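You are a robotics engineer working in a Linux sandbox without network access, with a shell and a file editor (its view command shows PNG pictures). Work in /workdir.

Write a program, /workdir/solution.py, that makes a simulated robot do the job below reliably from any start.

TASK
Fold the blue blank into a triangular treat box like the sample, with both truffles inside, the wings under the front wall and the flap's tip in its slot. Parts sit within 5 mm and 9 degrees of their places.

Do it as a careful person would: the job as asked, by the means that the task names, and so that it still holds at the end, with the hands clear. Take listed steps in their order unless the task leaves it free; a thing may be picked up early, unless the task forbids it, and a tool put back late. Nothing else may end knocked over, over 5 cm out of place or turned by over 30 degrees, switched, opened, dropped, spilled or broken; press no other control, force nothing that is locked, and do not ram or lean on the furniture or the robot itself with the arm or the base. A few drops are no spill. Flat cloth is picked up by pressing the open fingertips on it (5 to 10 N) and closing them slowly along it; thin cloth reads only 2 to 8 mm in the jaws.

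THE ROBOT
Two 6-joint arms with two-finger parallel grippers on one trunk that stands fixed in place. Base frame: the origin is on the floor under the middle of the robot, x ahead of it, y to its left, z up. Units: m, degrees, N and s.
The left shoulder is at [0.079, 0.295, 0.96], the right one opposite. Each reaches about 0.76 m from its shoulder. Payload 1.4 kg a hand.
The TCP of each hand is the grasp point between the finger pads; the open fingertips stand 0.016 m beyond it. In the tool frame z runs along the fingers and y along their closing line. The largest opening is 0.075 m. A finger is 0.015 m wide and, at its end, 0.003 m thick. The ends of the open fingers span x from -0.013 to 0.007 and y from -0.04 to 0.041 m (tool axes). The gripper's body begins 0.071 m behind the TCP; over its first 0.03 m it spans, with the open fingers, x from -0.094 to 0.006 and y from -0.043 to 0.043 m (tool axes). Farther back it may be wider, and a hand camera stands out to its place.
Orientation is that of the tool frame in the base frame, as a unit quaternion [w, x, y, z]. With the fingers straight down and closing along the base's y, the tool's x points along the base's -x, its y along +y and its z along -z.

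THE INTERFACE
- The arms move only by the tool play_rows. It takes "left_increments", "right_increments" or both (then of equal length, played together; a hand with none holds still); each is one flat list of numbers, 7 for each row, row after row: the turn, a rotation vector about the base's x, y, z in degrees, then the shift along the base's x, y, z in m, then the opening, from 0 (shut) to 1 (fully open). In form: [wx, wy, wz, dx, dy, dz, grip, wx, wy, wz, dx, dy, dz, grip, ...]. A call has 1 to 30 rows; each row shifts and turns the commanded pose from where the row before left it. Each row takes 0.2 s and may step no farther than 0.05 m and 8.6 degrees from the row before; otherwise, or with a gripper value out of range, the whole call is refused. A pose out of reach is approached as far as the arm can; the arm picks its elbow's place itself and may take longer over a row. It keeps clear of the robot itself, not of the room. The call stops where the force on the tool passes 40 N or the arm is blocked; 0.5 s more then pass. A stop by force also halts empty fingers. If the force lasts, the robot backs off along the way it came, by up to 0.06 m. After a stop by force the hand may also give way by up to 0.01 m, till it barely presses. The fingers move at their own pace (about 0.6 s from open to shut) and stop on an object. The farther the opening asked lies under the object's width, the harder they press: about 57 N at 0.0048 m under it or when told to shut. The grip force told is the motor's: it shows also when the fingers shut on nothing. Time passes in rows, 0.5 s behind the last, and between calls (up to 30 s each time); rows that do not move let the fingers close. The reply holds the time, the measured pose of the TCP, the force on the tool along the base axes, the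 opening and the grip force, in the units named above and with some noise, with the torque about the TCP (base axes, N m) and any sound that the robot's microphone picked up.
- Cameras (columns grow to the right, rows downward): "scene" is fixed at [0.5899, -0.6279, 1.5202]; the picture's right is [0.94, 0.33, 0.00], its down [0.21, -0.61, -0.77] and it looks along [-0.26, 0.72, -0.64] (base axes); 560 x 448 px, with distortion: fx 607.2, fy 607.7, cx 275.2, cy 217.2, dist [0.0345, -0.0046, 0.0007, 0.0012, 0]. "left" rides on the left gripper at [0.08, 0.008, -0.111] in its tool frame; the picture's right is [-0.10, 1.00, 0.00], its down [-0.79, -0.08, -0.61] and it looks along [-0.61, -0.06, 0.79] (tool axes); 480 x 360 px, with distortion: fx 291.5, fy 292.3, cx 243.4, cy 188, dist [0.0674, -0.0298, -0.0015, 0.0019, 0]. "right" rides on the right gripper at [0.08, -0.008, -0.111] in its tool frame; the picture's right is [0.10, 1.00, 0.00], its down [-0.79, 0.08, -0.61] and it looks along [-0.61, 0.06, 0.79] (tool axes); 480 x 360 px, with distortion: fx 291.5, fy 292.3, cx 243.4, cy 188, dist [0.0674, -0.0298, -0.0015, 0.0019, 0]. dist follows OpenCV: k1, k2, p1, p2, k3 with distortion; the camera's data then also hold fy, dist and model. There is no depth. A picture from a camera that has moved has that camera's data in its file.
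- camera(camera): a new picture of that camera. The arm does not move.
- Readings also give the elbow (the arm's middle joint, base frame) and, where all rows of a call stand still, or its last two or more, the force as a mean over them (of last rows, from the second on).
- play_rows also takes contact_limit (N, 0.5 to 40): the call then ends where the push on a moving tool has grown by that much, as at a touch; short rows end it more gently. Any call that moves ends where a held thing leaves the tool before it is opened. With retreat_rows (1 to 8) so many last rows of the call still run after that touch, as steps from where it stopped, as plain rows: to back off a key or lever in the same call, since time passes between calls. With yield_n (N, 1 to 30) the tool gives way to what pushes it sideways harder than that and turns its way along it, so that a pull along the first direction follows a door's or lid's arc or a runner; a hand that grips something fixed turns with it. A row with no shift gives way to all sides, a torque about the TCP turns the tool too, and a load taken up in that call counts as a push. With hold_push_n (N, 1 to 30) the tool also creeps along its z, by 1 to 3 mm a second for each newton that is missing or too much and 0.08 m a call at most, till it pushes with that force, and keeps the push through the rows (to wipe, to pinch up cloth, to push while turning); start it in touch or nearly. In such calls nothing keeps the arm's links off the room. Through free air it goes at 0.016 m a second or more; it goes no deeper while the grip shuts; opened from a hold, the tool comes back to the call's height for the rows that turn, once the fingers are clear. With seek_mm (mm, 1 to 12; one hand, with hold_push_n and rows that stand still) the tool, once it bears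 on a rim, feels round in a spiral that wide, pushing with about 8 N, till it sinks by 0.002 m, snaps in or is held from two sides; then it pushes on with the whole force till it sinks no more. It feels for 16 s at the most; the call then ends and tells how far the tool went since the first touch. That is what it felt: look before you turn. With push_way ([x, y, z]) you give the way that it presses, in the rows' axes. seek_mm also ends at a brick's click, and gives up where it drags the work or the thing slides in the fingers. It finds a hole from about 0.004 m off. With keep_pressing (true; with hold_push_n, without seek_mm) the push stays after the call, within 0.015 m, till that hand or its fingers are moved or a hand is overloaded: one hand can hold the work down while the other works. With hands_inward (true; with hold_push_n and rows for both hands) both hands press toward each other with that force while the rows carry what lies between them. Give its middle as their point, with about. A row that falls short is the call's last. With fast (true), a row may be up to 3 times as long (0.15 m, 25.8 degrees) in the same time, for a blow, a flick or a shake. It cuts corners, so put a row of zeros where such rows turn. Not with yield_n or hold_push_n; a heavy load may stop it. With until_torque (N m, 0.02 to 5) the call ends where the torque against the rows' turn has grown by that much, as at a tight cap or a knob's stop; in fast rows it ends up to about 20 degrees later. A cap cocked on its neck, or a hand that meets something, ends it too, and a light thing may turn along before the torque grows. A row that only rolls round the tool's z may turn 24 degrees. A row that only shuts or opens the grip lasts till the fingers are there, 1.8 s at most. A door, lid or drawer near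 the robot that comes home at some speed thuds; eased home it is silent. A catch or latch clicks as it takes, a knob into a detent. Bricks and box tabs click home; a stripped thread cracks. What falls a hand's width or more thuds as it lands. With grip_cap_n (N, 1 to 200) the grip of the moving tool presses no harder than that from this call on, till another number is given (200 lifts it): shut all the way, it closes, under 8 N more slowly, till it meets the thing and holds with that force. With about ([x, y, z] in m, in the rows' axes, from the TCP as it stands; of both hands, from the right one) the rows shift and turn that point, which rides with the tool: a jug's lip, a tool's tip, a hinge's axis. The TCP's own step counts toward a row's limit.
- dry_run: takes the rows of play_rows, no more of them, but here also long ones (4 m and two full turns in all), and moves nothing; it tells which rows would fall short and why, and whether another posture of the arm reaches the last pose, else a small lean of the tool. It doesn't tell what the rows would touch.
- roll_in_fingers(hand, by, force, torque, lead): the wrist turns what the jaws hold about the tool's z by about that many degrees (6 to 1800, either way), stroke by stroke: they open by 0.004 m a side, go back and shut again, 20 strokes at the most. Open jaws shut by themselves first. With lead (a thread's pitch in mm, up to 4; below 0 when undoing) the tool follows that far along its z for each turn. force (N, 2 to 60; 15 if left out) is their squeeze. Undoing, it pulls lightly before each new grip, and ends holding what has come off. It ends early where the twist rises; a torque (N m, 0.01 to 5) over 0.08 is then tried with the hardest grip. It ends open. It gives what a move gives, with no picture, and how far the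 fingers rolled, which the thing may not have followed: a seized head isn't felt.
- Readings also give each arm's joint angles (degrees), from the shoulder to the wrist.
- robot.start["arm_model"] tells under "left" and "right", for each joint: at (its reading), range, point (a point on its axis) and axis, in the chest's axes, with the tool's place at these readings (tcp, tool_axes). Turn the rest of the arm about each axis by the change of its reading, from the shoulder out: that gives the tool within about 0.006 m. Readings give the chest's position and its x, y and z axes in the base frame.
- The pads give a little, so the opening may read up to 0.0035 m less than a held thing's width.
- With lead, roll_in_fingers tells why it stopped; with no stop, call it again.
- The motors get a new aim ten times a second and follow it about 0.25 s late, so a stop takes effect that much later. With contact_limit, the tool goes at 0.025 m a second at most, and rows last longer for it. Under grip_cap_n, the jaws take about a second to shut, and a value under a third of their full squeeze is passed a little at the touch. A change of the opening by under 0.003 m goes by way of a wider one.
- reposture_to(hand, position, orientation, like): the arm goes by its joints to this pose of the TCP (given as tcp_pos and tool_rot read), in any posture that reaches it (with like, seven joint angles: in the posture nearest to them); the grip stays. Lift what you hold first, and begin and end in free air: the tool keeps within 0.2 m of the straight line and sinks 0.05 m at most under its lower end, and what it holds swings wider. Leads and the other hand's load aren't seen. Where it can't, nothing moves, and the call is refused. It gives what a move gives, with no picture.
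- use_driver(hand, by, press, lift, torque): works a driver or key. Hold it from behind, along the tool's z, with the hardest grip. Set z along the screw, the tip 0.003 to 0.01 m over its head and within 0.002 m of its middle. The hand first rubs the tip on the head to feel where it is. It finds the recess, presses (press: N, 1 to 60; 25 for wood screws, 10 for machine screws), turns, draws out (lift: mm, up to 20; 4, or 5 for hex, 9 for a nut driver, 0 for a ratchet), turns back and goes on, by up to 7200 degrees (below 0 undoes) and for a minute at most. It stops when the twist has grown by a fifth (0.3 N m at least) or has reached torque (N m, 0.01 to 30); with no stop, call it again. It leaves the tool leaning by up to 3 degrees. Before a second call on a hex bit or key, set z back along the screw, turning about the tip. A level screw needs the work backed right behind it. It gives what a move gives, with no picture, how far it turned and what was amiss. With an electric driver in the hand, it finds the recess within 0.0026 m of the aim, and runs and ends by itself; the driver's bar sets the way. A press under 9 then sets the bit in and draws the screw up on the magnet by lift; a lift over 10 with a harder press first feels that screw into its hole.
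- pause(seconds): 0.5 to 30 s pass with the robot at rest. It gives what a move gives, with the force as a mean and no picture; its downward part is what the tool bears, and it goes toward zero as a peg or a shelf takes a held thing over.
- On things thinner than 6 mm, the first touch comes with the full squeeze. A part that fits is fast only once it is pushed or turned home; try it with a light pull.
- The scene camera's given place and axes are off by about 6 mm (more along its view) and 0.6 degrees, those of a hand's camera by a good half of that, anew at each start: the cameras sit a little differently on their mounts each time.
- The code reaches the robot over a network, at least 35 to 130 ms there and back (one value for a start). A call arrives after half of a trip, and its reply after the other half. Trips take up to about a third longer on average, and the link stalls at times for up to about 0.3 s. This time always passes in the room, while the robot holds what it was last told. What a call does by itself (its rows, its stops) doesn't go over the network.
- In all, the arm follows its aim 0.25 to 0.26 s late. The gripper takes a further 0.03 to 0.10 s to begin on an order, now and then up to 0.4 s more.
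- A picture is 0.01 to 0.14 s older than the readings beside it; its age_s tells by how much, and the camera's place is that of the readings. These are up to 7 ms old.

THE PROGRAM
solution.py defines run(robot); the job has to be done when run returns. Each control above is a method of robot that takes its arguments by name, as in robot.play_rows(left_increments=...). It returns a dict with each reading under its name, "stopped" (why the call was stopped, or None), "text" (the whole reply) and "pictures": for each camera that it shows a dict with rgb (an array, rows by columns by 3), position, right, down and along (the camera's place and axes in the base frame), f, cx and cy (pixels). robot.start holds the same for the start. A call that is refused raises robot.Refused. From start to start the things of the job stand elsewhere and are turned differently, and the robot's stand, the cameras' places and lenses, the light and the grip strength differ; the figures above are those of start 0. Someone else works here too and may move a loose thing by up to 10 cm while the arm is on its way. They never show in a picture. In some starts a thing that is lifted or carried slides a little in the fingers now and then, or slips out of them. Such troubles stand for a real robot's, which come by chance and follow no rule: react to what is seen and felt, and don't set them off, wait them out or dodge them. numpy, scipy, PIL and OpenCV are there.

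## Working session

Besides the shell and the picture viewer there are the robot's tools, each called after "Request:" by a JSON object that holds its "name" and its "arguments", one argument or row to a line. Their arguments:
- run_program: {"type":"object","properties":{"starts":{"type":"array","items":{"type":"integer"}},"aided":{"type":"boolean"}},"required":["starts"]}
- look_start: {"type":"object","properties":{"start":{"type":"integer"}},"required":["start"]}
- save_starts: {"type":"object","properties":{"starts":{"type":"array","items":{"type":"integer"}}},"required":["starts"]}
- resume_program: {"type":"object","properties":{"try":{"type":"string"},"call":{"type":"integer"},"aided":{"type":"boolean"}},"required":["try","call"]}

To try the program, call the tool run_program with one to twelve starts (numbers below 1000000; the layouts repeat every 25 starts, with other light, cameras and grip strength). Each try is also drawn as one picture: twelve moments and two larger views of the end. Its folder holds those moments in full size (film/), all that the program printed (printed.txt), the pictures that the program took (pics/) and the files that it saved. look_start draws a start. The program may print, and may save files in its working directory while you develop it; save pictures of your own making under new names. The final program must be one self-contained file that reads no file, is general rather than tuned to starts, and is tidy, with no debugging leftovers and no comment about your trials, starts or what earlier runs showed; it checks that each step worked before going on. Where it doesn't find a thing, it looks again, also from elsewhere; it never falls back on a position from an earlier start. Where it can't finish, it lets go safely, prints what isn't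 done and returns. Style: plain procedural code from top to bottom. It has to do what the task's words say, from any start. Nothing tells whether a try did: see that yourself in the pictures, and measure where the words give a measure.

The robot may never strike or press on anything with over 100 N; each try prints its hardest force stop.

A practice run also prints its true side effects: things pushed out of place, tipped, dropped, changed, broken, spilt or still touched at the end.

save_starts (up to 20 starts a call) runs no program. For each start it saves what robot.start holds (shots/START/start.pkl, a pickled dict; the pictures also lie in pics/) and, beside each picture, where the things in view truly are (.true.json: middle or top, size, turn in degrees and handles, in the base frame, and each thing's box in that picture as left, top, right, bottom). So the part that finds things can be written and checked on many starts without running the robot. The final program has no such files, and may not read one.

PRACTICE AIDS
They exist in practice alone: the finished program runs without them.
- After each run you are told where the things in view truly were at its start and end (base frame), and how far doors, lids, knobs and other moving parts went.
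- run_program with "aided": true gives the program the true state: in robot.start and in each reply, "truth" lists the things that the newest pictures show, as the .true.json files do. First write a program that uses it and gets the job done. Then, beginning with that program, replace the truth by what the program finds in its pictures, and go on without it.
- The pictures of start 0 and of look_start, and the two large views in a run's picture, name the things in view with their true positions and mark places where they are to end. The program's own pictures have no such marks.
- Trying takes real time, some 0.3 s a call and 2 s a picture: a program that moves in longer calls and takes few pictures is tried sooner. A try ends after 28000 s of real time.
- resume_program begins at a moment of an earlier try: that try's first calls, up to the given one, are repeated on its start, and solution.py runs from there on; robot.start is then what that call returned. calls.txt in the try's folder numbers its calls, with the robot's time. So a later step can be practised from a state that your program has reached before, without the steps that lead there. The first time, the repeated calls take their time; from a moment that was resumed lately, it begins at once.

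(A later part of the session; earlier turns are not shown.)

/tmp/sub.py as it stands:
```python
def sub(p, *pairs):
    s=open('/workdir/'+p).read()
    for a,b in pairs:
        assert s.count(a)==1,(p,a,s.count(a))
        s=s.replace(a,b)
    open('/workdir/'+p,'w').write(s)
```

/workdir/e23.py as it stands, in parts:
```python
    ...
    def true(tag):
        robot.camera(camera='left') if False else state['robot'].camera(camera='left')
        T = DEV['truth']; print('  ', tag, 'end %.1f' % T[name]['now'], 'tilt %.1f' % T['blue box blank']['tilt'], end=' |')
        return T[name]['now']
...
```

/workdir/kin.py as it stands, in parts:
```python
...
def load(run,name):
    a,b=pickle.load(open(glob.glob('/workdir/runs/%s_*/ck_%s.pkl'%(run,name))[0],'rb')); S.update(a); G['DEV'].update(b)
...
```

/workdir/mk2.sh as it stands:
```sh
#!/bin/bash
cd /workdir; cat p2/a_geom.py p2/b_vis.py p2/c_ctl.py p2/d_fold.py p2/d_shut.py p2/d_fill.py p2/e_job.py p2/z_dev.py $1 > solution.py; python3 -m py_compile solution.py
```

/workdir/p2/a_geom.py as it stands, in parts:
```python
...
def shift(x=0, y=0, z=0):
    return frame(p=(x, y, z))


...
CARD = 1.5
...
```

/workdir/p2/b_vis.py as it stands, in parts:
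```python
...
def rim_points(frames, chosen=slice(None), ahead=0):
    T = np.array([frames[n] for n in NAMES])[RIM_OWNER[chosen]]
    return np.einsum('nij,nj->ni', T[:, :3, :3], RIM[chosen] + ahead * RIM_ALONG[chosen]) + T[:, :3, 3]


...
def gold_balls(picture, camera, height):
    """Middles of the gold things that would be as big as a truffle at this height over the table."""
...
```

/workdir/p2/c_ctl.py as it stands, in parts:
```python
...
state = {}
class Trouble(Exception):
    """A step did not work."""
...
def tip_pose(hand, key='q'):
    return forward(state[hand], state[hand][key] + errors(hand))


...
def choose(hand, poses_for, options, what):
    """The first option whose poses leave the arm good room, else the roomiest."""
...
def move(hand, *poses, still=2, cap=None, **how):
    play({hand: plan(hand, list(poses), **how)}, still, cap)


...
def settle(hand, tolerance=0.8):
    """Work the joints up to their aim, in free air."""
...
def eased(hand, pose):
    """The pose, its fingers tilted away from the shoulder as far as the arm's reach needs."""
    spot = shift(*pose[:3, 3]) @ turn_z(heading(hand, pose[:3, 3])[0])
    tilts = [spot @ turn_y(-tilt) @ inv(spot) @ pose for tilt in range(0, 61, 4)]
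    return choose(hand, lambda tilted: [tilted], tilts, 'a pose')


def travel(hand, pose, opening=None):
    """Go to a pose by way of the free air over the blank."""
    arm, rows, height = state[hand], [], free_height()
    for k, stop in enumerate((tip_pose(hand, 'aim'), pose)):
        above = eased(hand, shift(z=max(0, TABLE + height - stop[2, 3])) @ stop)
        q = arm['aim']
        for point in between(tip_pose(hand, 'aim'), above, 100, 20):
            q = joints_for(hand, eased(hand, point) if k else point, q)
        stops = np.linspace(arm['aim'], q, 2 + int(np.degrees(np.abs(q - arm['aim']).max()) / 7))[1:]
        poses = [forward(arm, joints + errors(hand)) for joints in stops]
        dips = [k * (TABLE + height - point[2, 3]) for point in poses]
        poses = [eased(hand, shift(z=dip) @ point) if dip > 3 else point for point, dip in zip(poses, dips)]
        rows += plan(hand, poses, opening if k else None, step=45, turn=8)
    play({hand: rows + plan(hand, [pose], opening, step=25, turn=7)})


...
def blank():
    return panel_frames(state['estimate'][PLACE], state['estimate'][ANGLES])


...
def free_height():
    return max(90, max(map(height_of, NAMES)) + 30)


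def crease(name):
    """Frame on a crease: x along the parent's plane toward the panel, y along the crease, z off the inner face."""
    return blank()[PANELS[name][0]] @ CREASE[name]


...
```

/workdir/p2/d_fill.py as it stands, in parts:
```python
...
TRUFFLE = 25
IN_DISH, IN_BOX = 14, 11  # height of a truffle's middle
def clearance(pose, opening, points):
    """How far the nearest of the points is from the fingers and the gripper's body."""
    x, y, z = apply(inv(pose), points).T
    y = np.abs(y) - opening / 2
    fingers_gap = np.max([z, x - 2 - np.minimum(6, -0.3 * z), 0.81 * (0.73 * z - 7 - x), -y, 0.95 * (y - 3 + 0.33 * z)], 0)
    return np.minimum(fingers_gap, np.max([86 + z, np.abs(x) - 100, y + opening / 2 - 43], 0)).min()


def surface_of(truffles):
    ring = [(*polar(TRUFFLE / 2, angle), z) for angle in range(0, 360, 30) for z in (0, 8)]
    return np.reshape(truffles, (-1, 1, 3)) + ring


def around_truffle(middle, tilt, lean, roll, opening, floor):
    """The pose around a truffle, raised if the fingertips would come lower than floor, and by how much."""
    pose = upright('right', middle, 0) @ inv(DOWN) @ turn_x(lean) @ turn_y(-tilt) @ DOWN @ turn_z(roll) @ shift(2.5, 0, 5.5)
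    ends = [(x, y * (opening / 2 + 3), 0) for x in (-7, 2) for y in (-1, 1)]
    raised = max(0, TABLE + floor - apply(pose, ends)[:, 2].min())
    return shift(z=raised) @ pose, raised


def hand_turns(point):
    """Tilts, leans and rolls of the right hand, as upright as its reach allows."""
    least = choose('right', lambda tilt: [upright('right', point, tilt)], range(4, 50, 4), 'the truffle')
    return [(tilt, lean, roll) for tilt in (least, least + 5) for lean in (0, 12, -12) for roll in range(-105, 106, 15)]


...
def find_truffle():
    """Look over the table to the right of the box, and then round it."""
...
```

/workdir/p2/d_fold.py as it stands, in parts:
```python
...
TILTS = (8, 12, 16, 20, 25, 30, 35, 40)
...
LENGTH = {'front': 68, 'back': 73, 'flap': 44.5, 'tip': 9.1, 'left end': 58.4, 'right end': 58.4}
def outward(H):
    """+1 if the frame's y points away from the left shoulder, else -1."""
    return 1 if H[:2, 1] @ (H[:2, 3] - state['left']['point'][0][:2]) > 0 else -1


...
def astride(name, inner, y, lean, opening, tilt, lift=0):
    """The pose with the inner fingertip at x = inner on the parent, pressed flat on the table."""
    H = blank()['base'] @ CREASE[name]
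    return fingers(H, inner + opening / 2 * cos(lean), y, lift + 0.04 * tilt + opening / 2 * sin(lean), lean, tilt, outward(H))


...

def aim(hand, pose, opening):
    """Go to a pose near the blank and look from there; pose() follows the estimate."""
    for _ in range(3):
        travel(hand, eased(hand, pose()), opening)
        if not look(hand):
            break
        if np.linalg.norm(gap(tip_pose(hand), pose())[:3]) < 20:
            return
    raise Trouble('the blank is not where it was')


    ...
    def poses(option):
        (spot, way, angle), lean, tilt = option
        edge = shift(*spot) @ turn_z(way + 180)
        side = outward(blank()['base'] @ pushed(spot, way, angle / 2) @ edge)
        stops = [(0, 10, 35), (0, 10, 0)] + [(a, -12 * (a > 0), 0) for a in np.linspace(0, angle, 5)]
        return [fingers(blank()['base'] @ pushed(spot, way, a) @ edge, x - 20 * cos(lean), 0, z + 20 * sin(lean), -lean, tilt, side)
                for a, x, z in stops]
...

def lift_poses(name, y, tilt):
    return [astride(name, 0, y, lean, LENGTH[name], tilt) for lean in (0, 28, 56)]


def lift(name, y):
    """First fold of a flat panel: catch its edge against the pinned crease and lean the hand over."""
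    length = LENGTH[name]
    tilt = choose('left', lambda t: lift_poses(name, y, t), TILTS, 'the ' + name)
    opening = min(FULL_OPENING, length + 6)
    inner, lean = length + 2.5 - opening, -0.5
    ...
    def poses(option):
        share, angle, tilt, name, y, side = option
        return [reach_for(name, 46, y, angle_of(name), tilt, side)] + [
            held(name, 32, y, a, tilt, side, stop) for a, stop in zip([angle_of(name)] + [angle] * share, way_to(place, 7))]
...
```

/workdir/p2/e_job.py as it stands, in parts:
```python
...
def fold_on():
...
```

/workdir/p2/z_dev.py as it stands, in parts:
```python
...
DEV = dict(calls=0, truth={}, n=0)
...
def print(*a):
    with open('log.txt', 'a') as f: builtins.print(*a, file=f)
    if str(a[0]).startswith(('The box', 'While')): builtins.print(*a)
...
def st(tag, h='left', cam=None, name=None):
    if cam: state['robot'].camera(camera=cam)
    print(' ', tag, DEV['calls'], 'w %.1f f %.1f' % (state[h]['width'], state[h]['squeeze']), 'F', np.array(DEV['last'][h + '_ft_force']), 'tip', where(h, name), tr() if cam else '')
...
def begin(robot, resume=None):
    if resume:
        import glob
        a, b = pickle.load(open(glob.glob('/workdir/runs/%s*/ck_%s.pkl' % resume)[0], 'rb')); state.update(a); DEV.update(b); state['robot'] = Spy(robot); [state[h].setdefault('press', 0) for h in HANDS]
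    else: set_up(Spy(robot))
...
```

```bash
cd /workdir; cat p2/d_fill.py p2/e_job.py
```

```text
# ---------------------------------------------------------------- the truffles, with the right hand

TRUFFLE = 25
IN_DISH, IN_BOX = 14, 11  # height of a truffle's middle


def clearance(pose, opening, points):
    """How far the nearest of the points is from the fingers and the gripper's body."""
    x, y, z = apply(inv(pose), points).T
    y = np.abs(y) - opening / 2
    fingers_gap = np.max([z, x - 2 - np.minimum(6, -0.3 * z), 0.81 * (0.73 * z - 7 - x), -y, 0.95 * (y - 3 + 0.33 * z)], 0)
    return np.minimum(fingers_gap, np.max([86 + z, np.abs(x) - 100, y + opening / 2 - 43], 0)).min()


def surface_of(truffles):
    ring = [(*polar(TRUFFLE / 2, angle), z) for angle in range(0, 360, 30) for z in (0, 8)]
    return np.reshape(truffles, (-1, 1, 3)) + ring


def around_truffle(middle, tilt, lean, roll, opening, floor):
    """The pose around a truffle, raised if the fingertips would come lower than floor, and by how much."""
    pose = upright('right', middle, 0) @ inv(DOWN) @ turn_x(lean) @ turn_y(-tilt) @ DOWN @ turn_z(roll) @ shift(2.5, 0, 5.5)
    ends = [(x, y * (opening / 2 + 3), 0) for x in (-7, 2) for y in (-1, 1)]
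    raised = max(0, TABLE + floor - apply(pose, ends)[:, 2].min())
    return shift(z=raised) @ pose, raised


def hand_turns(point):
    """Tilts, leans and rolls of the right hand, as upright as its reach allows."""
    least = choose('right', lambda tilt: [upright('right', point, tilt)], range(4, 50, 4), 'the truffle')
    return [(tilt, lean, roll) for tilt in (least, least + 5) for lean in (0, 12, -12) for roll in range(-105, 106, 15)]


def truffles_in_view(picture, height):
    return gold_balls(picture, tip_pose('right') @ state['right']['mount'], height)


def is_inside(spot):
    """Whether a point, given in the blank's frame, is over the base."""
    return (np.abs(spot[:2]) < (48, 33)).all()


def loose_truffles(near, radius):
    """The truffles that the right hand's camera shows outside the box and near a point, the nearest first."""
    seen = truffles_in_view(state['robot'].camera(camera='right')['pictures']['right'], IN_DISH)
    seen = [t for t in seen if not is_inside(apply(inv(blank()['base']), t)) and np.linalg.norm((t - near)[:2]) < radius]
    return sorted(seen, key=lambda t: np.linalg.norm(t - near))


def count_truffles():
    """Look into the box. A truffle that was put in and shows neither there nor beside it lies under a wing."""
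    survey('right', 0 if holds_truffle() else FULL_OPENING)
    seen = [apply(inv(blank()['base']), t) for t in truffles_in_view(state['right']['picture'], IN_BOX)]
    seen = [t for t in seen if np.linalg.norm(t) < 125]
    hidden = sorted(state['inside'], key=lambda t: min([np.linalg.norm(t - other) for other in seen], default=0))[len(seen):]
    state['inside'] = [t for t in seen if is_inside(t)] + hidden
    print('   inside', state['inside'], len(hidden))


def find_truffle():
    """Look over the table to the right of the box, and then round it."""
    for offset in ((-25, -240), (-25, -140), (40, -300), (-25, -370), (0, -40), (80, -160), (0, 100)):
        spot = np.array([*(state['home'] + offset), TABLE])
        travel('right', view_of('right', spot, free_height()), FULL_OPENING)
        found = loose_truffles(spot, 130)
        if found:
            return found
    raise Trouble('no truffle is to be seen')


def pick_truffle():
    """Take a truffle gently, from where the camera last shows it."""
    def worth(turn):
        pose, raised = around_truffle(truffle, *turn, opening, 6.5)
        return min(7, clearance(pose, opening, obstacles)) - 2 * raised - abs(turn[2]) / 60
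    opening = TRUFFLE + 14
    truffle, *others = find_truffle()
    obstacles = np.vstack([rim_points(blank()), *surface_of(others)])
    turn = choose('right', lambda t: [around_truffle(truffle, *t, opening, 6.5)[0]], sorted(hand_turns(truffle), key=worth)[::-1], 'the truffle')
    travel('right', shift(z=50) @ around_truffle(truffle, *turn, opening, 6.5)[0], opening)
    for height in (24, 0):
        seen = loose_truffles(truffle, 20)
        print('   truffle', truffle, seen, turn, [np.array(t['centre']) * 1000 for n, t in DEV['truth'].items() if n.startswith('gold')])
        if not seen:
            raise Trouble('the truffle is not where it was')
        truffle = seen[0]
        pose = around_truffle(truffle, *turn, opening, 6.5)[0]
        move('right', shift(z=24) @ pose, shift(z=height) @ pose, step=10)
        settle('right', 1.5)
    st('around', 'right', cam='right')
    state['taken from'] = pose
    grip('right', 0, still=8)
    st('gripped', 'right', cam='right')
    move('right', shift(z=30) @ pose, step=10)
    if not holds_truffle():
        raise Trouble('the truffle is not in the fingers')


def holds_truffle():
    return state['right']['opening'] == 0 and abs(state['right']['width'] - TRUFFLE + 3) < 6


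def way_into_box():
    """The choice of spot and hand turn, and the function that gives the poses from above the box down to that spot."""
    def poses(option):
        (u, v), turn = option
        return [around_truffle(apply(base(), (u * share, v, IN_BOX + 1 + z)), *turn, opening, 3)[0] for share, z in ((0.3, 50), (0.5, 25), (1, 0))]

    def worth(option):
        path = poses(option)
        middles = [apply(pose, (-2.5, 0, -5.5)) for pose in path]
        room = min(min(clearance(pose, opening, obstacles), np.linalg.norm(obstacles - middle, axis=1).min() - TRUFFLE / 2 + 3)
                   for pose, middle in zip(path, middles))
        return min(8, room) - (middles[-1][2] - TABLE) / 2

    def base():
        return panel_frames(state['estimate'][PLACE], ())['base']
    opening, obstacles = TRUFFLE + 6, np.vstack([rim_points(blank()), *apply(base(), surface_of(state['inside']))])
    options = [((u, v), turn) for turn in hand_turns(base()[:3, 3]) for u in (-21, -15, 15, 21) for v in (-8, -2)]
    option = choose('right', poses, sorted(options, key=worth)[::-1], 'the box')
    print('   into', option, worth(option))
    return lambda: poses(option)


def fill():
    """Bring one more truffle into the box."""
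    poses = way_into_box()
    if not holds_truffle():
        pick_truffle()
    aim('right', lambda: shift(z=30) @ poses()[0], 0)
    move('right', *poses()[:2], step=12)
    settle('right', 1.5)
    if not holds_truffle():
        raise Trouble('the truffle has slipped out')
    st('over', 'right', cam='right')
    regardless(lambda: move('right', poses()[2], step=8))
    state['inside'].append(apply(inv(blank()['base']) @ poses()[2], (-2.5, 0, -5.5)))
    st('down', 'right', cam='right')
    grip('right', TRUFFLE + 7.5)
    st('released', 'right', cam='right')
    move('right', *poses()[1::-1], step=12, still=0)


# ---------------------------------------------------------------- the job


def draw_back(hand):
    """Take a hand off the blank; the right one keeps a truffle that it holds."""
    arm = state[hand]
    arm['aim'] = arm['q']
    if tip_pose(hand)[2, 3] < TABLE + free_height() - 10:
        move(hand, tip_pose(hand), opening=0 if hand == 'right' and holds_truffle() else min(FULL_OPENING, arm['width'] + 10))
        back_off(hand, 50)


def clear_hands(hands):
    """Draw both hands back and park the given ones; what fails is tried again after the other moves."""
    moves = [(draw_back, hand) for hand in HANDS] + [(park, hand) for hand in hands]
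    for action, hand in moves:
        try:
            action(hand)
        except Trouble:
            if len(moves) < 10:
                moves.append((action, hand))


def insist(what, missing, step, tries=6, allowed=0, review=survey):
    """Repeat a step until the pictures show nothing missing; toward the last try a little is allowed."""
    state['to do'] = what
    for attempt in range(tries):
        if missing() <= allowed * attempt / tries:
            return
        try:
            step()
            review()
            state['slack'] = 1
        except Trouble as trouble:
            print('%s: %s' % (what, trouble))
            state['slack'] = 0.4
            clear_hands(['left'] if review is count_truffles else ['right'])
            may_have_moved(30, 15)
            state['doubt'].update({name: max(6, state['doubt'].get(name, 0)) for name in FOLDS if name != 'tip'})
            review()
    if missing() > allowed:
        raise Trouble('it did not work in %d tries' % tries)


def get_bearings(hand):
    """Look at the blank from several sides, which tells how far this arm's readings are off."""
    survey(hand)
    for lean in (22, -22) if hand == 'left' else (15, -12):
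        travel(hand, view_of(hand, blank()['base'][:3, 3], free_height() - 20, lean))
        look(hand)


def find_blank():
    state['to do'] = 'looking for the blank'
    grip('left', 0)
    park('right')
    state['left']['empty squeeze'] = state['left']['squeeze']
    for attempt in range(3):
        picture = state['robot'].camera(camera='scene')['pictures']['scene']
        state['estimate'][PLACE] = flat_candidates(picture, camera_pose(picture))[0][1]
        try:
            get_bearings('left')
        except Trouble:
            park('left')
            continue
        x, y, _ = state['estimate'][PLACE]
        shoulder = state['left']['point'][0]
        state['home'] = np.array([min(x, shoulder[0] + np.sqrt(max(0, 495 ** 2 - (y - shoulder[1]) ** 2)), 495), y])
        state['closing place'] = np.array([min(state['home'][0], max(x - 35, 440), 480), y - np.clip(y - 170, 0, 25), -26])
        return
    raise Trouble('it is not to be seen')


def work_place(turn):
    """The blank's first place, its ridge this far turned from the left arm's direction."""
    return np.array([*state['home'], heading('left', state['home'])[0] + turn])


def askew(place):
    return wrap(place[2] - heading('left', place)[0])


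def bring_to(place, distance=25, turn=10):
    for carries in range(4):
        now, slack = state['estimate'][PLACE], state['slack'] + 0.25 * carries
        if np.linalg.norm(now[:2] - place[:2]) < distance * slack and abs(wrap(now[2] - place[2])) < turn * slack:
            return
        carry(place)
        survey()


def present_ends():
    """Turn the blank until the creases of its ends point along the left arm."""
    def cost(place):
        drift = place[:2] - state['home']
        return (max(0, abs(askew(place) - 82) - 5) + max(0, np.linalg.norm(drift) - 20) / 2
                + max(0, -drift[0] - 10) + max(0, heading('left', place)[1] - 520) / 2)
    highest = max(map(angle_of, ENDS))
    for pushes in range(8):
        if cost(state['estimate'][PLACE]) < (12 if highest < 12 else 25) * state['slack'] ** 2 + 4 * pushes:
            return
        if highest > 60:
            return bring_to(work_place(82))
        push_flat(cost)


def work_on_ends():
    """Fold the lower end one stage further."""
    present_ends()
    name = min(ENDS, key=lambda end: angle_of(end) - 3 * (end == ENDS[0]) + 100 * (angle_of(end) > 89))
    if angle_of(name) < 12:
        lift(name, 0)
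    elif angle_of(name) < 55:
        fold(name, (142, 130))
    else:
        scoop(name, 0, 170)


def work_on_wing(name, turn):
    bring_to(work_place(turn))
    fold_wing(name)


def work_on_wall(name):
    bring_to(state['closing place'])
    raise_wall(name)


def work_on_tip():
    """Bend the tip up, crease it flat, and ease it back if it then rests too far over."""
    bring_to(state['closing place'], 35, 15)
    if angle_of('tip') < 25:
        turn_tip(130, 90, 6)
        inspect_tip(65)
    elif angle_of('tip') < 90:
        scoop('tip', 0, 178)
        inspect_tip(95)
    else:
        square = slope_of('back', 'flap') + 89
        turn_tip(square, square, crease('tip')[2, 3] - TABLE)
        inspect_tip(90)


def straighten_ends():
    carry(state['closing place'], [min(ENDS, key=angle_of)])


def work_on_back():
    bring_to(state['closing place'], 20, 8)
    park('left')
    if not state['right']['seen']:
        get_bearings('right')
    sweep_back()
    park('right')


def shut_box():
    bring_to(state['closing place'], 30, 12)
    park('left')
    shut_flap(shut_walls())
    park('right')


def fold_box():
    find_blank()
    checkpoint('found')
    insist('folding the ends', lambda: 89 - min(map(angle_of, ENDS)), work_on_ends, 36, 5)
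    checkpoint('ends')
    fold_on()


def fold_on():
    for name, turn in (('right wing', 143), ('left wing', 35)):
        insist('folding the ' + name, lambda: 72 - angle_of(name), lambda: work_on_wing(name, turn), 6, 12)
    checkpoint('wings')
    insist('raising the back', lambda: 14 - angle_of('back'), lambda: work_on_wall('back'), 6)
    checkpoint('raised')
    insist('bending the tip', lambda: abs(angle_of('tip') - 90) - 4.5, work_on_tip, 10, 4)
    checkpoint('tip')
    insist('raising the front', lambda: 26 - angle_of('front'), lambda: work_on_wall('front'), 6, 10)
    insist('setting the ends upright', lambda: 87 - min(map(angle_of, ENDS)), straighten_ends, 4, 4)
    checkpoint('front')
    insist('folding the back', lambda: 42 - angle_of('back'), work_on_back, 6)
    checkpoint('back')
    park('left')
    insist('putting the truffles in', lambda: 2 - len(state['inside']), fill, 8, review=count_truffles)
    checkpoint('filled')
    insist('shutting the box', lambda: 100 - angle_of('back'), shut_box, 3)


def put_truffle_back():
    travel('right', shift(z=40) @ state['taken from'], 0)
    move('right', state['taken from'], step=10)
    grip('right', TRUFFLE + 10)
    back_off('right', 40)


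def main():
    try:
        fold_box()
        print('The box is shut with both truffles inside.')
    except (Trouble, state['robot'].Refused) as trouble:
        print('The box is not finished; stopped while %s: %s.' % (state['to do'], trouble))
    if holds_truffle():
        clear_hands(['left'])
        put_truffle_back()
    clear_hands(HANDS)
```

```bash
cd /workdir; cat p2/b_vis.py; cat sub.py; cat digest.sh; cat lifts.py | head -40; cat e32.py
```

```text
# ---------------------------------------------------------------- pictures


def camera_pose(picture):
    axes = np.c_[picture['right'], picture['down'], picture['along']]
    return frame(nearest_rotation(axes), np.array(picture['position']) * 1000)


def project(picture, camera, points):
    local = apply(inv(camera), points)
    x, y = np.moveaxis(local[..., :2] / np.maximum(local[..., 2:], 1), -1, 0)
    k1, k2, p1, p2, _ = picture['dist']
    r2 = np.minimum(x * x + y * y, 2.0)
    radial = 1 + k1 * r2 + k2 * r2 * r2
    return np.stack([picture['f'] * (x * radial + 2 * p1 * x * y + p2 * (r2 + 2 * x * x)) + picture['cx'],
                     picture['fy'] * (y * radial + p1 * (r2 + 2 * y * y) + 2 * p2 * x * y) + picture['cy']], -1)


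def rays(picture, camera, pixels):
    K = np.array([[picture['f'], 0, picture['cx']], [0, picture['fy'], picture['cy']], [0, 0, 1]])
    flat = cv2.undistortPoints(np.asarray(pixels, float).reshape(-1, 1, 2), K, np.array(picture['dist']))[:, 0]
    return np.c_[flat, np.ones(len(flat))] @ camera[:3, :3].T


def sample(image, pixels):
    """Image values at the pixels; NaN outside."""
    if not pixels.size:
        return np.zeros(pixels.shape[:-1])
    grid = pixels.astype(np.float32).reshape(len(pixels), -1, 2)
    values = cv2.remap(image, grid[..., 0], grid[..., 1], cv2.INTER_LINEAR,
                       borderMode=cv2.BORDER_CONSTANT, borderValue=np.nan)
    return values.reshape(pixels.shape[:-1])


def blueness(picture):
    """How much bluer than red each pixel is; NaN on the dark robot."""
    rgb = picture['rgb'].astype(np.float32)
    blue = (rgb[..., 2] - rgb[..., 0]) / (rgb.sum(2) + 30)
    smooth = cv2.GaussianBlur(rgb, (0, 0), 0.8)
    dark = ((smooth.max(2) < 95) & (np.ptp(smooth, axis=2) < 22)).astype(np.uint8)
    dark = cv2.dilate(cv2.morphologyEx(dark, cv2.MORPH_OPEN, np.ones((3, 3), np.uint8)), np.ones((5, 5), np.uint8))
    blue[dark > 0] = np.nan
    return blue


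def sharpness(picture):
    """How much faster the colour changes at each pixel than in its surroundings, as a share of itself."""
    light = np.log(cv2.GaussianBlur(picture['rgb'].astype(np.float32), (0, 0), 1) + 20)
    slope = np.sqrt(np.square(np.gradient(light, axis=(0, 1))).sum(0).mean(2))
    return slope - cv2.blur(cv2.erode(slope, np.ones((9, 9), np.uint8)), (9, 9))


def first_hit(frames, origin, directions):
    """For each ray the first panel it meets (-1: none) and how blue that face is."""
    depth, panel, level = np.full(len(directions), np.inf), np.full(len(directions), -1), np.zeros(len(directions))
    for k, n in enumerate(NAMES):
        o, d = apply(inv(frames[n]), origin), directions @ frames[n][:3, :3]
        t = (CARD / 2 - o[2]) / (d[:, 2] + 1e-12)
        corner = OUTLINE[n][:, :2]
        side = np.roll(corner, -1, 0) - corner
        offset = (o[:2] + t[:, None] * d[:, :2])[:, None] - corner
        hit = (side[:, 0] * offset[..., 1] >= side[:, 1] * offset[..., 0]).all(1) & (t > 0) & (t < depth)
        depth[hit], panel[hit], level[hit] = t[hit], k, 0.5 if o[2] < 0 and n in PATTERNED else 1
    return panel, level


def rim_points(frames, chosen=slice(None), ahead=0):
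    T = np.array([frames[n] for n in NAMES])[RIM_OWNER[chosen]]
    return np.einsum('nij,nj->ni', T[:, :3, :3], RIM[chosen] + ahead * RIM_ALONG[chosen]) + T[:, :3, 3]


def expected_edges(picture, camera, frames):
    """Rim points that should show: index, pixel, normal toward the less blue side, step in blueness (0: blue on blue)."""
    points = rim_points(frames)
    pixels = project(picture, camera, points)
    along = project(picture, camera, rim_points(frames, ahead=0.5)) - pixels
    normal = np.c_[along[:, 1], -along[:, 0]] / (np.linalg.norm(along, axis=1)[:, None] + 1e-9)
    probes = np.concatenate([pixels + k * normal for k in (-3.5, -1, 1, 3.5)])
    panel, level = (v.reshape(4, -1) for v in first_hit(frames, camera[:3, 3], rays(picture, camera, probes)))
    step = level[1] - level[2]
    good = ((panel[1] == RIM_OWNER) | (panel[2] == RIM_OWNER)) & (level[0] == level[1]) & (level[2] == level[3])
    faces = np.array([frames[n][:3, 2] for n in NAMES])
    shaded = (level.min(0) == 1) & (panel[0] == panel[1]) & (panel[2] == panel[3]) & (np.abs((faces[panel[1]] * faces[panel[2]]).sum(1)) < 0.8)
    good &= ((step != 0) | shaded & (points[:, 2] > TABLE + 4)) & (apply(inv(camera), points)[:, 2] > 30)
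    good &= ((pixels > 4) & (pixels < np.array(picture['rgb'].shape[1::-1]) - 5)).all(1)
    index = np.nonzero(good)[0]
    return index, pixels[index], normal[index] * np.where(step[index, None] < 0, -1, 1), np.abs(step[index])


def find_steps(blue, pixels, normal, step, reach):
    """How far along its normal each expected step lies; NaN where there is none."""
    offsets = np.arange(-reach - 3, reach + 3.01, 0.5)
    line = pixels[:, None] + offsets[:, None] * normal[:, None]
    profile = sum(sample(blue, line + k * normal[:, None, ::-1] * [-1, 1]) for k in (-1, 0, 1)) / 3
    windows = np.lib.stride_tricks.sliding_window_view(profile, 13, axis=1)
    drop = np.nan_to_num(windows[..., :6].mean(2) - windows[..., 7:].mean(2), nan=-1)
    best = (drop * (1 - 0.3 * (offsets[6:-6] / reach) ** 2)).argmax(1)
    window, drop = windows[np.arange(len(best)), best], drop[np.arange(len(best)), best]
    high, low = window[:, :2].mean(1), window[:, -2:].mean(1)
    fine = (((window - low[:, None]) / (high - low + 1e-9)[:, None]).sum(1) - 6.5) / 2
    found = (drop > 0.06 * step) & (best > 0) & (best < len(offsets) - 13) & (np.abs(fine) < 2)
    return np.where(found, offsets[best + 6] + fine, np.nan)


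def find_lines(sharp, pixels, normal, reach):
    """How far along its normal each expected change of shade lies; NaN where there is none."""
    offsets = np.arange(-reach - 2.5, reach + 2.51, 0.5)
    profile = np.nan_to_num(sample(sharp, pixels[:, None] + offsets[:, None] * normal[:, None]))
    windows = np.lib.stride_tricks.sliding_window_view(profile, 11, axis=1)
    best = (windows.mean(2) * (1 - 0.3 * (offsets[5:-5] / reach) ** 2)).argmax(1)
    window = windows[np.arange(len(best)), best]
    fine = window ** 2 @ np.linspace(-2.5, 2.5, 11) / ((window ** 2).sum(1) + 1e-9)
    return np.where((window.max(1) > 0.016) & (np.abs(fine) < 1), offsets[best + 5] + fine, np.nan)


def step_support(blurred, pixels, normal, reach):
    """How well a blurred picture supports each expected step, from -1 to 1."""
    drop = sample(blurred, pixels - reach * normal) - sample(blurred, pixels + reach * normal)
    return np.clip(drop / 0.12, -1, 1)


def fingertip_pixel(picture, guess):
    """The end of the dark finger that points up the picture near guess, or None."""
    zoom, left, top = 6, int(guess[0]) - 32, int(guess[1]) - 28
    grey = picture['rgb'][top:top + 64, left:left + 64].astype(np.float32).mean(2)
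    dark, bright = np.percentile(grey[-10:], 8), np.median(grey[:30])
    if bright - dark < 50:
        return None
    mask = cv2.resize(grey, None, fx=zoom, fy=zoom, interpolation=cv2.INTER_CUBIC) < (dark + bright) / 2
    labels = cv2.connectedComponents(cv2.morphologyEx(mask.astype(np.uint8), cv2.MORPH_OPEN, np.ones((11, 11), np.uint8)))[1]
    mask = labels == np.bincount(labels[-1], minlength=2)[1:].argmax() + 1
    width = mask.sum(1)
    end = np.argmax(width >= 3 * zoom)
    if not (zoom <= end <= 54 * zoom and 4 * zoom < width[end + 2 * zoom] < 10 * zoom):
        return None
    column = np.nonzero(mask[end + zoom:end + 2 * zoom])[1].mean()
    return np.array([left + (column + 0.5) / zoom - 0.5, top + end / zoom - 0.5])


def flat_candidates(picture, camera):
    """Places (x, y, yaw) where a flat blank fits the picture, the best first, each with its score."""
    cell, corner, half = 3, np.array([130, -330]), 60
    x, y = np.meshgrid(corner[0] + cell * np.arange(250), corner[1] + cell * np.arange(290))
    plan = sample(blueness(picture), project(picture, camera, np.stack([x, y, np.full(x.shape, TABLE)], -1)))
    plan = np.nan_to_num(np.clip((plan - 0.015) * 30, -1, 1))
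    found = []
    for yaw in range(-180, 180, 4):
        shape = np.zeros((2 * half + 1, 2 * half + 1), np.uint8)
        for outline in OUTLINE.values():
            cv2.fillPoly(shape, [np.round(apply(turn_z(yaw), outline)[:, :2] / cell + half).astype(np.int32)], 1)
        border = cv2.dilate(shape, np.ones((9, 9), np.uint8)) - shape
        scores = cv2.matchTemplate(plan, (shape / shape.sum() - border / border.sum()).astype(np.float32) / 2, cv2.TM_CCORR)
        row, column = np.unravel_index(scores.argmax(), scores.shape)
        found.append((float(scores.max()), (*(corner + cell * (np.array([column, row]) + half)), yaw)))
    return sorted(found, reverse=True)




def gold_balls(picture, camera, height):
    """Middles of the gold things that would be as big as a truffle at this height over the table."""
    rgb = cv2.GaussianBlur(picture['rgb'].astype(np.float32), (0, 0), 0.7)
    gold = (rgb[..., 1] - rgb[..., 2]) / (rgb.sum(2) + 30)
    mask = cv2.morphologyEx((gold > 0.11).astype(np.uint8), cv2.MORPH_CLOSE, np.ones((3, 3), np.uint8))
    cv2.drawContours(mask, cv2.findContours(mask, cv2.RETR_EXTERNAL, cv2.CHAIN_APPROX_NONE)[0], -1, 1, cv2.FILLED)
    if not len(rows):
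        return []
    depth, gold = cv2.distanceTransform(mask, cv2.DIST_L2, 5)[rows, columns], gold[rows, columns]
    directions = rays(picture, camera, np.c_[columns, rows])
    lengths = np.linalg.norm(directions, axis=1)
    directions, solid_angles = directions / lengths[:, None], 1 / (lengths ** 3 * picture['f'] ** 2)
    depth[(directions[:, 2] > -0.4) | (gold < 0.11)] = 0
    balls = []
    while depth.max() > 3:
        seed = near = depth.argmax(keepdims=True)
        for _ in range(6):
            axis = solid_angles[near] @ directions[near]
            middle = camera[:3, 3] + axis * (TABLE + height - camera[2, 3]) / axis[2]
            off = np.linalg.norm(np.cross(directions, middle - camera[:3, 3]), axis=1)
            near = off < 13
        depth[seed] = depth[off < 20] = 0
        areas = solid_angles * np.sum((middle - camera[:3, 3]) ** 2)
        if areas[near].sum() > 260 and areas[~near & (off < 21)].sum() < 190 and np.percentile(gold[near], 75) > 0.16:
            balls += [middle] if all(np.linalg.norm(middle - ball) > 17 for ball in balls) else []
    return balls
def sub(p, *pairs):
    s=open('/workdir/'+p).read()
    for a,b in pairs:
        assert s.count(a)==1,(p,a,s.count(a))
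        s=s.replace(a,b)
    open('/workdir/'+p,'w').write(s)
#!/bin/bash
# digest.sh run : troubles and key events per start
for d in /workdir/runs/$1*; do echo "== $(basename $d)"; grep -E 'False|ERR|STOP|^[a-zA-Z]+ .*: |CHECK|!!|inside' $d/log.txt | sed -E 's/CHECKPOINT /@/; s/stopped in row/row/; s/\(left hand\): the/L/; s/\(right hand\): the/R/; s/; the comman[a-z ]*/ /; s/ j \[[^]]*\]//; s/array//g; s/ +/ /g; s/the arm was //' | cut -c1-${2:-110} | awk '/^@/{printf "%s ",$0; next} {print ""; printf "%s ",$0}'; echo; done
import sys,re,glob,numpy as np
for run in sys.argv[1:]:
  for d in sorted(glob.glob('runs/%s*'%run)):
    down=[];caught=[]
    Q={int(l.split()[0]):l for l in open(d+'/forces.txt')} if glob.glob(d+'/forces.txt') else {}
    for l in open(d+'/log.txt'):
        p=l.replace('[',' ').replace(']',' ').split()
        if not p: continue
        if p[0]=='down' and p[4]=='w': down.append((float(p[1]),float(p[2]),int(p[3]),p[-3:]))
        if p[0]=='caught': caught.append((p[3],p[5],p[-3:]))
        if p[0]=='leaned' and down:
            q=[float(x) for x in re.findall(r'q \[(.*?)\]',Q[down[-1][2]])[0].split()] if Q else [0]*6
            print(d[5:].replace('_start','/'),p[1],'OK ' if float(p[5])>1 else ' x ',' '.join('%.1f:%.1f'%x[:2] for x in down),'|',' '.join(down[-1][3]),'|',' '.join('%s/%s'%c[:2] for c in caught),caught[-1][2][0],'| el %.0f tilt %.0f'%(q[2],180-sum(q[1:4])),' '.join(x for x in p if 'end=' in x)); down=[];caught=[]
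def trial(name, tilt, dy, bias, cap1, cap2, press, out):
    length = LENGTH[name]; y = dy * outward(crease(name))
    opening = min(FULL_OPENING, length + 6)
    if leeway('left', [astride(name, 0, y, l, length, tilt) for l in (0, 16)]) < 6: return
    inner, lean = length + 2.5 + out - opening, -0.5
    aim('left', lambda: astride(name, inner, y, 0, opening, tilt, 35 + height_of(name)), opening)
    move('left', astride(name, inner, y, lean, opening, tilt, 6))
    settle('left')
    for k in range(7):
        pressed = astride(name, inner, y, lean, opening, tilt)
        move('left', pressed, press=press, still=3)
        uneven = state['left']['torque'] @ crease(name)[:3, 1] / (0.01 * opening) - bias
        if abs(uneven) < 0.3:
            break
        lean -= np.clip(uneven * 0.75, -0.8, 0.8)
    Fz = DEV['last']['left_ft_force'][2]
    for cap, still in ((cap1, 6), (9, 2)):
        try:
            grip('left', opening - 15, still, cap)
        except Slipped:
            move('left', pressed, press=press, cap=5)
        if state['left']['width'] < opening - 2.5:
            break
    spot = where('left', name); spot[1] *= outward(crease(name))
    w1, f1 = state['left']['width'], state['left']['squeeze']
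    inner, poses = length - 0.5 - state['left']['width'], []
    for angle in (8, 16):
        x, z = length * cos(angle) - min(inner, 0), length * sin(angle)
        poses.append(astride(name, inner, y, lean + np.degrees(np.arctan2(z, x)), np.hypot(x, z) - max(inner, 0), tilt))
    try:
        move('left', *poses, press=press, turn=8.4, still=0, cap=cap2)
    except Slipped:
        pass
    w2, f2 = state['left']['width'], state['left']['squeeze']
    DEV['log'].append((name == 'left end', tilt, dy, bias, cap1, cap2, press, out, k, lean, uneven, Fz, w1, f1, w2, f2, angle_of(name), *spot))
    pickle.dump(DEV['log'], open('trials.pkl', 'wb'))
    regardless(lambda: move('left', tip_pose('left', 'aim'), opening=min(FULL_OPENING, state['left']['width'] + 10), still=1))
    back_off('left')
    may_have_moved(8, 4)
def run(robot):
    begin(robot); DEV['log'] = []
    global look
    look = _look
    find_blank()
    rng = np.random.default_rng(int(state['home'][0] * 10))
    for n in range(64):
        try:
            if n % 8 == 0:
                survey(); present_ends()
            c = lambda *v: v[rng.integers(len(v))]
            trial(ENDS[n % 2], c(8, 17, 17, 25), c(0, 3, 6), c(0.1, 0.5), 5, 10, 20, c(0, 2))
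        except Trouble as t:
            print(t); draw_back('left'); may_have_moved(30, 15); survey()
    park('left')
```

```bash
cd /workdir; grep -v '^L[lr] ' runs/076_start5/log.txt | sed -n '/CHECKPOINT back/,$p' | cut -c1-220 | head -70
```

```text
CHECKPOINT back 395
   into ((15, -8), (28, 0, -105)) -3.14280656840537
   truffle [475.1 -97.2 764. ] [array([474.4, -98.1, 764. ])] (9, 0, 0) [array([488., -99., 764.]), array([ 505., -145.,  764.])]
   truffle [474.4 -98.1 764. ] [array([475. , -97.9, 764. ])] (9, 0, 0) [array([488., -99., 764.]), array([ 505., -145.,  764.])]
  around 411 w 38.8 f 0.2 F [0.7 0.3 1. ] tip [ 129.1 -213.7    7.9] T 458 141 -25 
  gripped 413 w 24.5 f 2.7 F [-1.4  0.4  0.9] tip [ 130.8 -211.9    7.5] T 458 141 -25 
   STOP 415 stopped in row 7 (right hand): the held thing left the tool; the comma 0.0749 0.0
putting the truffles in: the arm was stopped in row 7 (right hand): the held thing left the tool; the commanded pose is now the measured one
   inside [] 0
   into ((15, -8), (28, 0, -105)) -3.3367951457046274
   truffle [ 494.7 -139.4  764. ] [array([ 492.6, -141.7,  764. ])] (9, 0, 0) [array([477., -19., 760.]), array([ 505., -145.,  764.])]
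   truffle [ 492.6 -141.7  764. ] [array([ 491.6, -140.2,  764. ])] (9, 0, 0) [array([477., -19., 760.]), array([ 505., -145.,  764.])]
  around 432 w 38.8 f 0.1 F [-2.9 -1.9 -0.8] tip [ 158.8 -243.5    8.4] T 458 141 -25 
  gripped 434 w 24.1 f 6.4 F [-1.4 -1.5 -0.1] tip [ 157.8 -244.6    8.7] T 458 141 -25 
  over 444 w 24.1 f 6.4 F [-2.4 -2.3 -1.1] tip [10.9 -8.6 31.1] T 458 141 -25 
  down 446 w 24.1 f 5.8 F [-3.6 -5.2  2. ] tip [19.5 -5.3 15.7] T 461 142 -25 
  released 448 w 32.2 f 0.1 F [-6.  -5.7  2.1] tip [19.4 -6.1 13. ] T 461 142 -25 
   inside [array([ 9.2, -1.2, 11. ])] 0
   into ((-15, -2), (28, 0, 60)) -5.757808589313987
   truffle [462.7 -18.1 764. ] [array([459.6, -15.9, 764. ])] (13, 0, 0) [array([477., -19., 760.]), array([470., 138., 761.])]
   truffle [459.6 -15.9 764. ] [array([458.6, -16.5, 764. ])] (13, 0, 0) [array([477., -19., 760.]), array([470., 138., 761.])]
  around 464 w 38.8 f 0.1 F [-5.8 -4.3  1.2] tip [  77.3 -146.7    7.1] T 461 142 -25 
  gripped 466 w 21.7 f 5.1 F [-2.2 -1.8  3.5] tip [  76.8 -146.7    8. ] T 461 142 -25 
   STOP 467 stopped in row 4 (right hand): the held thing left the tool; the comma 0.0749 0.0
putting the truffles in: the arm was stopped in row 4 (right hand): the held thing left the tool; the commanded pose is now the measured one
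   inside [array([ 9.5, -1.8, 11. ])] 0
   into ((-15, -2), (28, 0, 60)) -5.453378879397629
   truffle [462.9 -16.5 764. ] [] (13, 0, 0) [array([416., -62., 760.]), array([470., 138., 761.])]
putting the truffles in: the truffle is not where it was
   inside [array([ 9.6, -1.3, 11. ])] 0
   into ((-15, -2), (28, 0, 60)) -5.279841402187113
   truffle [407.2 -59.8 764. ] [array([402.9, -59.6, 764. ])] (9, 0, 0) [array([417., -62., 760.]), array([470., 138., 761.])]
   truffle [402.9 -59.6 764. ] [array([401.3, -59.2, 764. ])] (9, 0, 0) [array([417., -62., 760.]), array([470., 138., 761.])]
  around 495 w 38.8 f 0.1 F [0.5 0.4 0.6] tip [  45.3 -210.3    8.8] T 461 142 -25 
  gripped 497 w 23.4 f 1.2 F [ 0.6 -0.8  1.5] tip [  45.2 -210.2    8.9] T 461 142 -25 
   STOP 498 stopped in row 4 (right hand): the held thing left the tool; the comma 0.0749 0.1
putting the truffles in: the arm was stopped in row 4 (right hand): the held thing left the tool; the commanded pose is now the measured one
   inside [array([ 9.6, -1.9, 11. ])] 0
   into ((-15, -2), (28, 0, 60)) -5.467208423427053
   truffle [407.6 -59.5 764. ] [array([404.2, -61. , 764. ])] (9, 0, 0) [array([416., -63., 760.]), array([470., 138., 761.])]
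   truffle [404.2 -61.  764. ] [array([402.3, -60.1, 764. ])] (9, 0, 0) [array([416., -63., 760.]), array([470., 138., 761.])]
  around 514 w 39.2 f 0.0 F [1.1 0.3 2. ] tip [  44.6 -213.1    8.1] T 461 142 -25 
  gripped 516 w 23.4 f 2.0 F [ 0.  -0.3  3.2] tip [  44.5 -213.3    7.9] T 461 142 -25 
   STOP 517 stopped in row 4 (right hand): the held thing left the tool; the comma 0.0749 0.2
putting the truffles in: the arm was stopped in row 4 (right hand): the held thing left the tool; the commanded pose is now the measured one
   inside [array([ 9.4, -1.2, 11. ])] 0
   into ((-15, -2), (28, 0, 60)) -5.546246928039995
   truffle [407.8 -62.4 764. ] [array([403.8, -62.9, 764. ])] (9, 0, 0) [array([417., -65., 760.]), array([470., 138., 761.])]
   truffle [403.8 -62.9 764. ] [array([402.8, -62.2, 764. ])] (9, 0, 0) [array([417., -65., 760.]), array([470., 138., 761.])]
  around 534 w 38.8 f 0.1 F [-1.  -0.9  2.6] tip [  45.3 -215.     8.4] T 461 142 -25 
  gripped 536 w 22.4 f 4.1 F [ 1.2 -0.8  4.8] tip [  44.3 -216.     7.8] T 461 142 -25 
   STOP 537 stopped in row 5 (right hand): the held thing left the tool; the comma 0.0749 0.0
putting the truffles in: the arm was stopped in row 5 (right hand): the held thing left the tool; the commanded pose is now the measured one
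   inside [array([ 9.9, -1.5, 11. ])] 0
   into ((-15, -2), (28, 12, 60)) -5.603765805362476
   truffle [408.2 -62.8 764. ] [array([405.2, -65.2, 764. ])] (9, 0, 0) [array([418., -66., 760.]), array([470., 138., 761.])]
   truffle [405.2 -65.2 764. ] [array([403.8, -64.6, 764. ])] (9, 0, 0) [array([418., -66., 760.]), array([470., 138., 761.])]
  around 557 w 39.2 f 0.1 F [-3.1 -2.5 -0.7] tip [  46.7 -216.5    7.8] T 461 142 -25 
   STOP 558 stopped in row 9 (right hand): the held thing left the tool; the comma 0.0749 0.2
putting the truffles in: the arm was stopped in row 9 (right hand): the held thing left the tool; the commanded pose is now the measured one
   inside [array([10.1, -1.4, 11. ])] 0
The box is not finished; stopped while putting the truffles in: it did not work in 8 tries.
```

```bash
cd /workdir; cat out.sh; ls runs/076_start5 | grep -v -E '^(fit|look)_' ; cat runs/076_start5/printed.txt | tail -20; python - <<'E'
import json,glob
f=sorted(glob.glob('shots/5/pics/*scene*.true.json'))[0]
for t in json.load(open(f)) if isinstance(json.load(open(f)),list) else json.load(open(f))['things']:
    if 'dish' in t['name'] or 'truffle' in t['name']: print(t)
E
```

```text
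#!/bin/bash
d=$(ls -d /workdir/runs/* | tail -${2:-1} | head -1); echo $d; cut -c1-${1:-190} $d/log.txt
calls.txt
ck_back.pkl
ck_ends.pkl
ck_found.pkl
ck_front.pkl
ck_raised.pkl
ck_tip.pkl
ck_wings.pkl
film
film.png
forces.txt
log.txt
pics
printed.txt
solution.py
The box is not finished; stopped while putting the truffles in: it did not work in 8 tries.
{'name': 'gold truffle', 'centre': [0.488, -0.099, 0.764], 'size': [0.025, 0.025, 0.02], 'yaw': -72.0, 'tilt': 0, 'foot_top_z': [0.754, 0.773], 'box': [193, 217, 208, 233]}
{'name': 'gold truffle', 'centre': [0.505, -0.145, 0.764], 'size': [0.025, 0.025, 0.02], 'yaw': 37.0, 'tilt': 0, 'foot_top_z': [0.754, 0.773], 'box': [175, 203, 190, 218]}
{'name': 'truffle dish', 'centre': [0.497, -0.127, 0.754], 'size': [0.13, 0.08, 0.008], 'yaw': -72.0, 'tilt': 0, 'foot_top_z': [0.75, 0.758], 'box': [154, 191, 228, 249]}
```

```bash
cd /workdir; cp -r p2 p2_bak11; python - <<'E'
from sub import sub
sub('p2/d_fold.py',
('''def lift_poses(name, y, tilt):
    return [astride(name, 0, y, lean, LENGTH[name], tilt) for lean in (0, 28, 56)]


def lift(name, y):
    """First fold of a flat panel: catch its edge against the pinned crease and lean the hand over."""
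    length = LENGTH[name]
    tilt = choose('left', lambda t: lift_poses(name, y, t), TILTS, 'the ' + name)
''','''def lift(name):
    """First fold of a flat end: catch its point against the pinned crease and lean the hand over."""
    length, y = LENGTH[name], 5 * outward(crease(name))
    tilt = choose('left', lambda t: [astride(name, 0, y, lean, length, t) for lean in (0, 28, 56)], TILTS, 'the ' + name)
'''),
('''def aim(hand, pose, opening):''','''def aim(hand, pose, opening, height=None):'''),
('''        travel(hand, eased(hand, pose()), opening)''','''        travel(hand, eased(hand, pose()), opening, height)'''))
sub('p2/e_job.py',('lift(name, 0)','lift(name)'))
sub('p2/c_ctl.py',('''def travel(hand, pose, opening=None):''','''def travel(hand, pose, opening=None, height=None):'''),
('state[hand], [], free_height()','state[hand], [], height or free_height()'))
sub('p2/d_fill.py',
('''IN_DISH, IN_BOX = 14, 11  # height of a truffle's middle
''','''MIDDLE = 10  # of a truffle, over what it lies on
DISH_FLOOR = 4
'''),
('''def truffles_in_view(picture, height):
    return gold_balls(picture, tip_pose('right') @ state['right']['mount'], height)
''','''def truffles_in_view(picture, floor):
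    return gold_balls(picture, tip_pose('right') @ state['right']['mount'], floor + MIDDLE)
'''),
('def loose_truffles(near, radius):','def loose_truffles(near, radius, floor=DISH_FLOOR):'),
("['right'], IN_DISH)","['right'], floor)"),
("['picture'], IN_BOX)]","['picture'], CARD)]"),
("IN_BOX + 1 + z","MIDDLE + 2 + z"),
('''    """Take a truffle gently, from where the camera last shows it."""
    def worth(turn):
        pose, raised = around_truffle(truffle, *turn, opening, 6.5)
        return min(7, clearance(pose, opening, obstacles)) - 2 * raised - abs(turn[2]) / 60
    opening = TRUFFLE + 14
    truffle, *others = find_truffle()
    obstacles = np.vstack([rim_points(blank()), *surface_of(others)])
    turn = choose('right', lambda t: [around_truffle(truffle, *t, opening, 6.5)[0]], sorted(hand_turns(truffle), key=worth)[::-1], 'the truffle')
    travel('right', shift(z=50) @ around_truffle(truffle, *turn, opening, 6.5)[0], opening)
    for height in (24, 0):
        seen = loose_truffles(truffle, 20)
        print('   truffle', truffle, seen, turn, [np.array(t['centre']) * 1000 for n, t in DEV['truth'].items() if n.startswith('gold')])
        if not seen:
            raise Trouble('the truffle is not where it was')
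        truffle = seen[0]
        pose = around_truffle(truffle, *turn, opening, 6.5)[0]
        move('right', shift(z=24) @ pose, shift(z=height) @ pose, step=10)
        settle('right', 1.5)
    st('around', 'right', cam='right')
''','''    """Take a truffle gently, from where the camera last shows it; one that has strayed, after feeling what it lies on."""
    def around(turn):
        return around_truffle(truffle, *turn, opening, floor + 2.5)

    def worth(turn):
        pose, raised = around(turn)
        return min(7, clearance(pose, opening, obstacles)) - 2 * raised - abs(turn[2]) / 60
    opening, floor = TRUFFLE + 14, DISH_FLOOR
    truffle, *others = found = find_truffle()
    untouched = state.setdefault('untouched', found)
    state['untouched'] = [t for t in untouched if np.linalg.norm(t - truffle) > 20]
    obstacles = np.vstack([rim_points(blank()), *surface_of(others)])
    turn = choose('right', lambda t: [around(t)[0]], sorted(hand_turns(truffle), key=worth)[::-1], 'the truffle')
    travel('right', shift(z=50) @ around(turn)[0], opening)
    for height in (24, 0) if len(untouched) > len(state['untouched']) else (24, -12, 0):
        seen = loose_truffles(truffle, 20, floor)
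        print('   truffle', truffle, seen, turn, floor, [np.array(t['centre']) * 1000 for n, t in DEV['truth'].items() if n.startswith('gold')])
        if not seen:
            raise Trouble('the truffle is not where it was')
        truffle = seen[0]
        pose = around(turn)[0]
        move('right', shift(z=24) @ pose, shift(z=height) @ pose, step=10 if height >= 0 else 4)
        if height < 0:
            floor += tip_pose('right')[2, 3] - pose[2, 3] + 3
            st('felt', 'right')
            move('right', shift(z=24) @ pose, step=10)
        settle('right', 1.5)
    st('around', 'right', cam='right')
'''),
("aim('right', lambda: shift(z=30) @ poses()[0], 0)","aim('right', lambda: shift(z=30) @ poses()[0], 0, 80)"))
E
cat > e33.py <<'E'
def run(robot):
    begin(robot,('076_start5','back')); fold_on()
E
./mk2.sh e33.py; grep -n IN_ p2/*.py
```

```text
p2/b_vis.py:165:    cv2.drawContours(mask, cv2.findContours(mask, cv2.RETR_EXTERNAL, cv2.CHAIN_APPROX_NONE)[0], -1, 1, cv2.FILLED)
```

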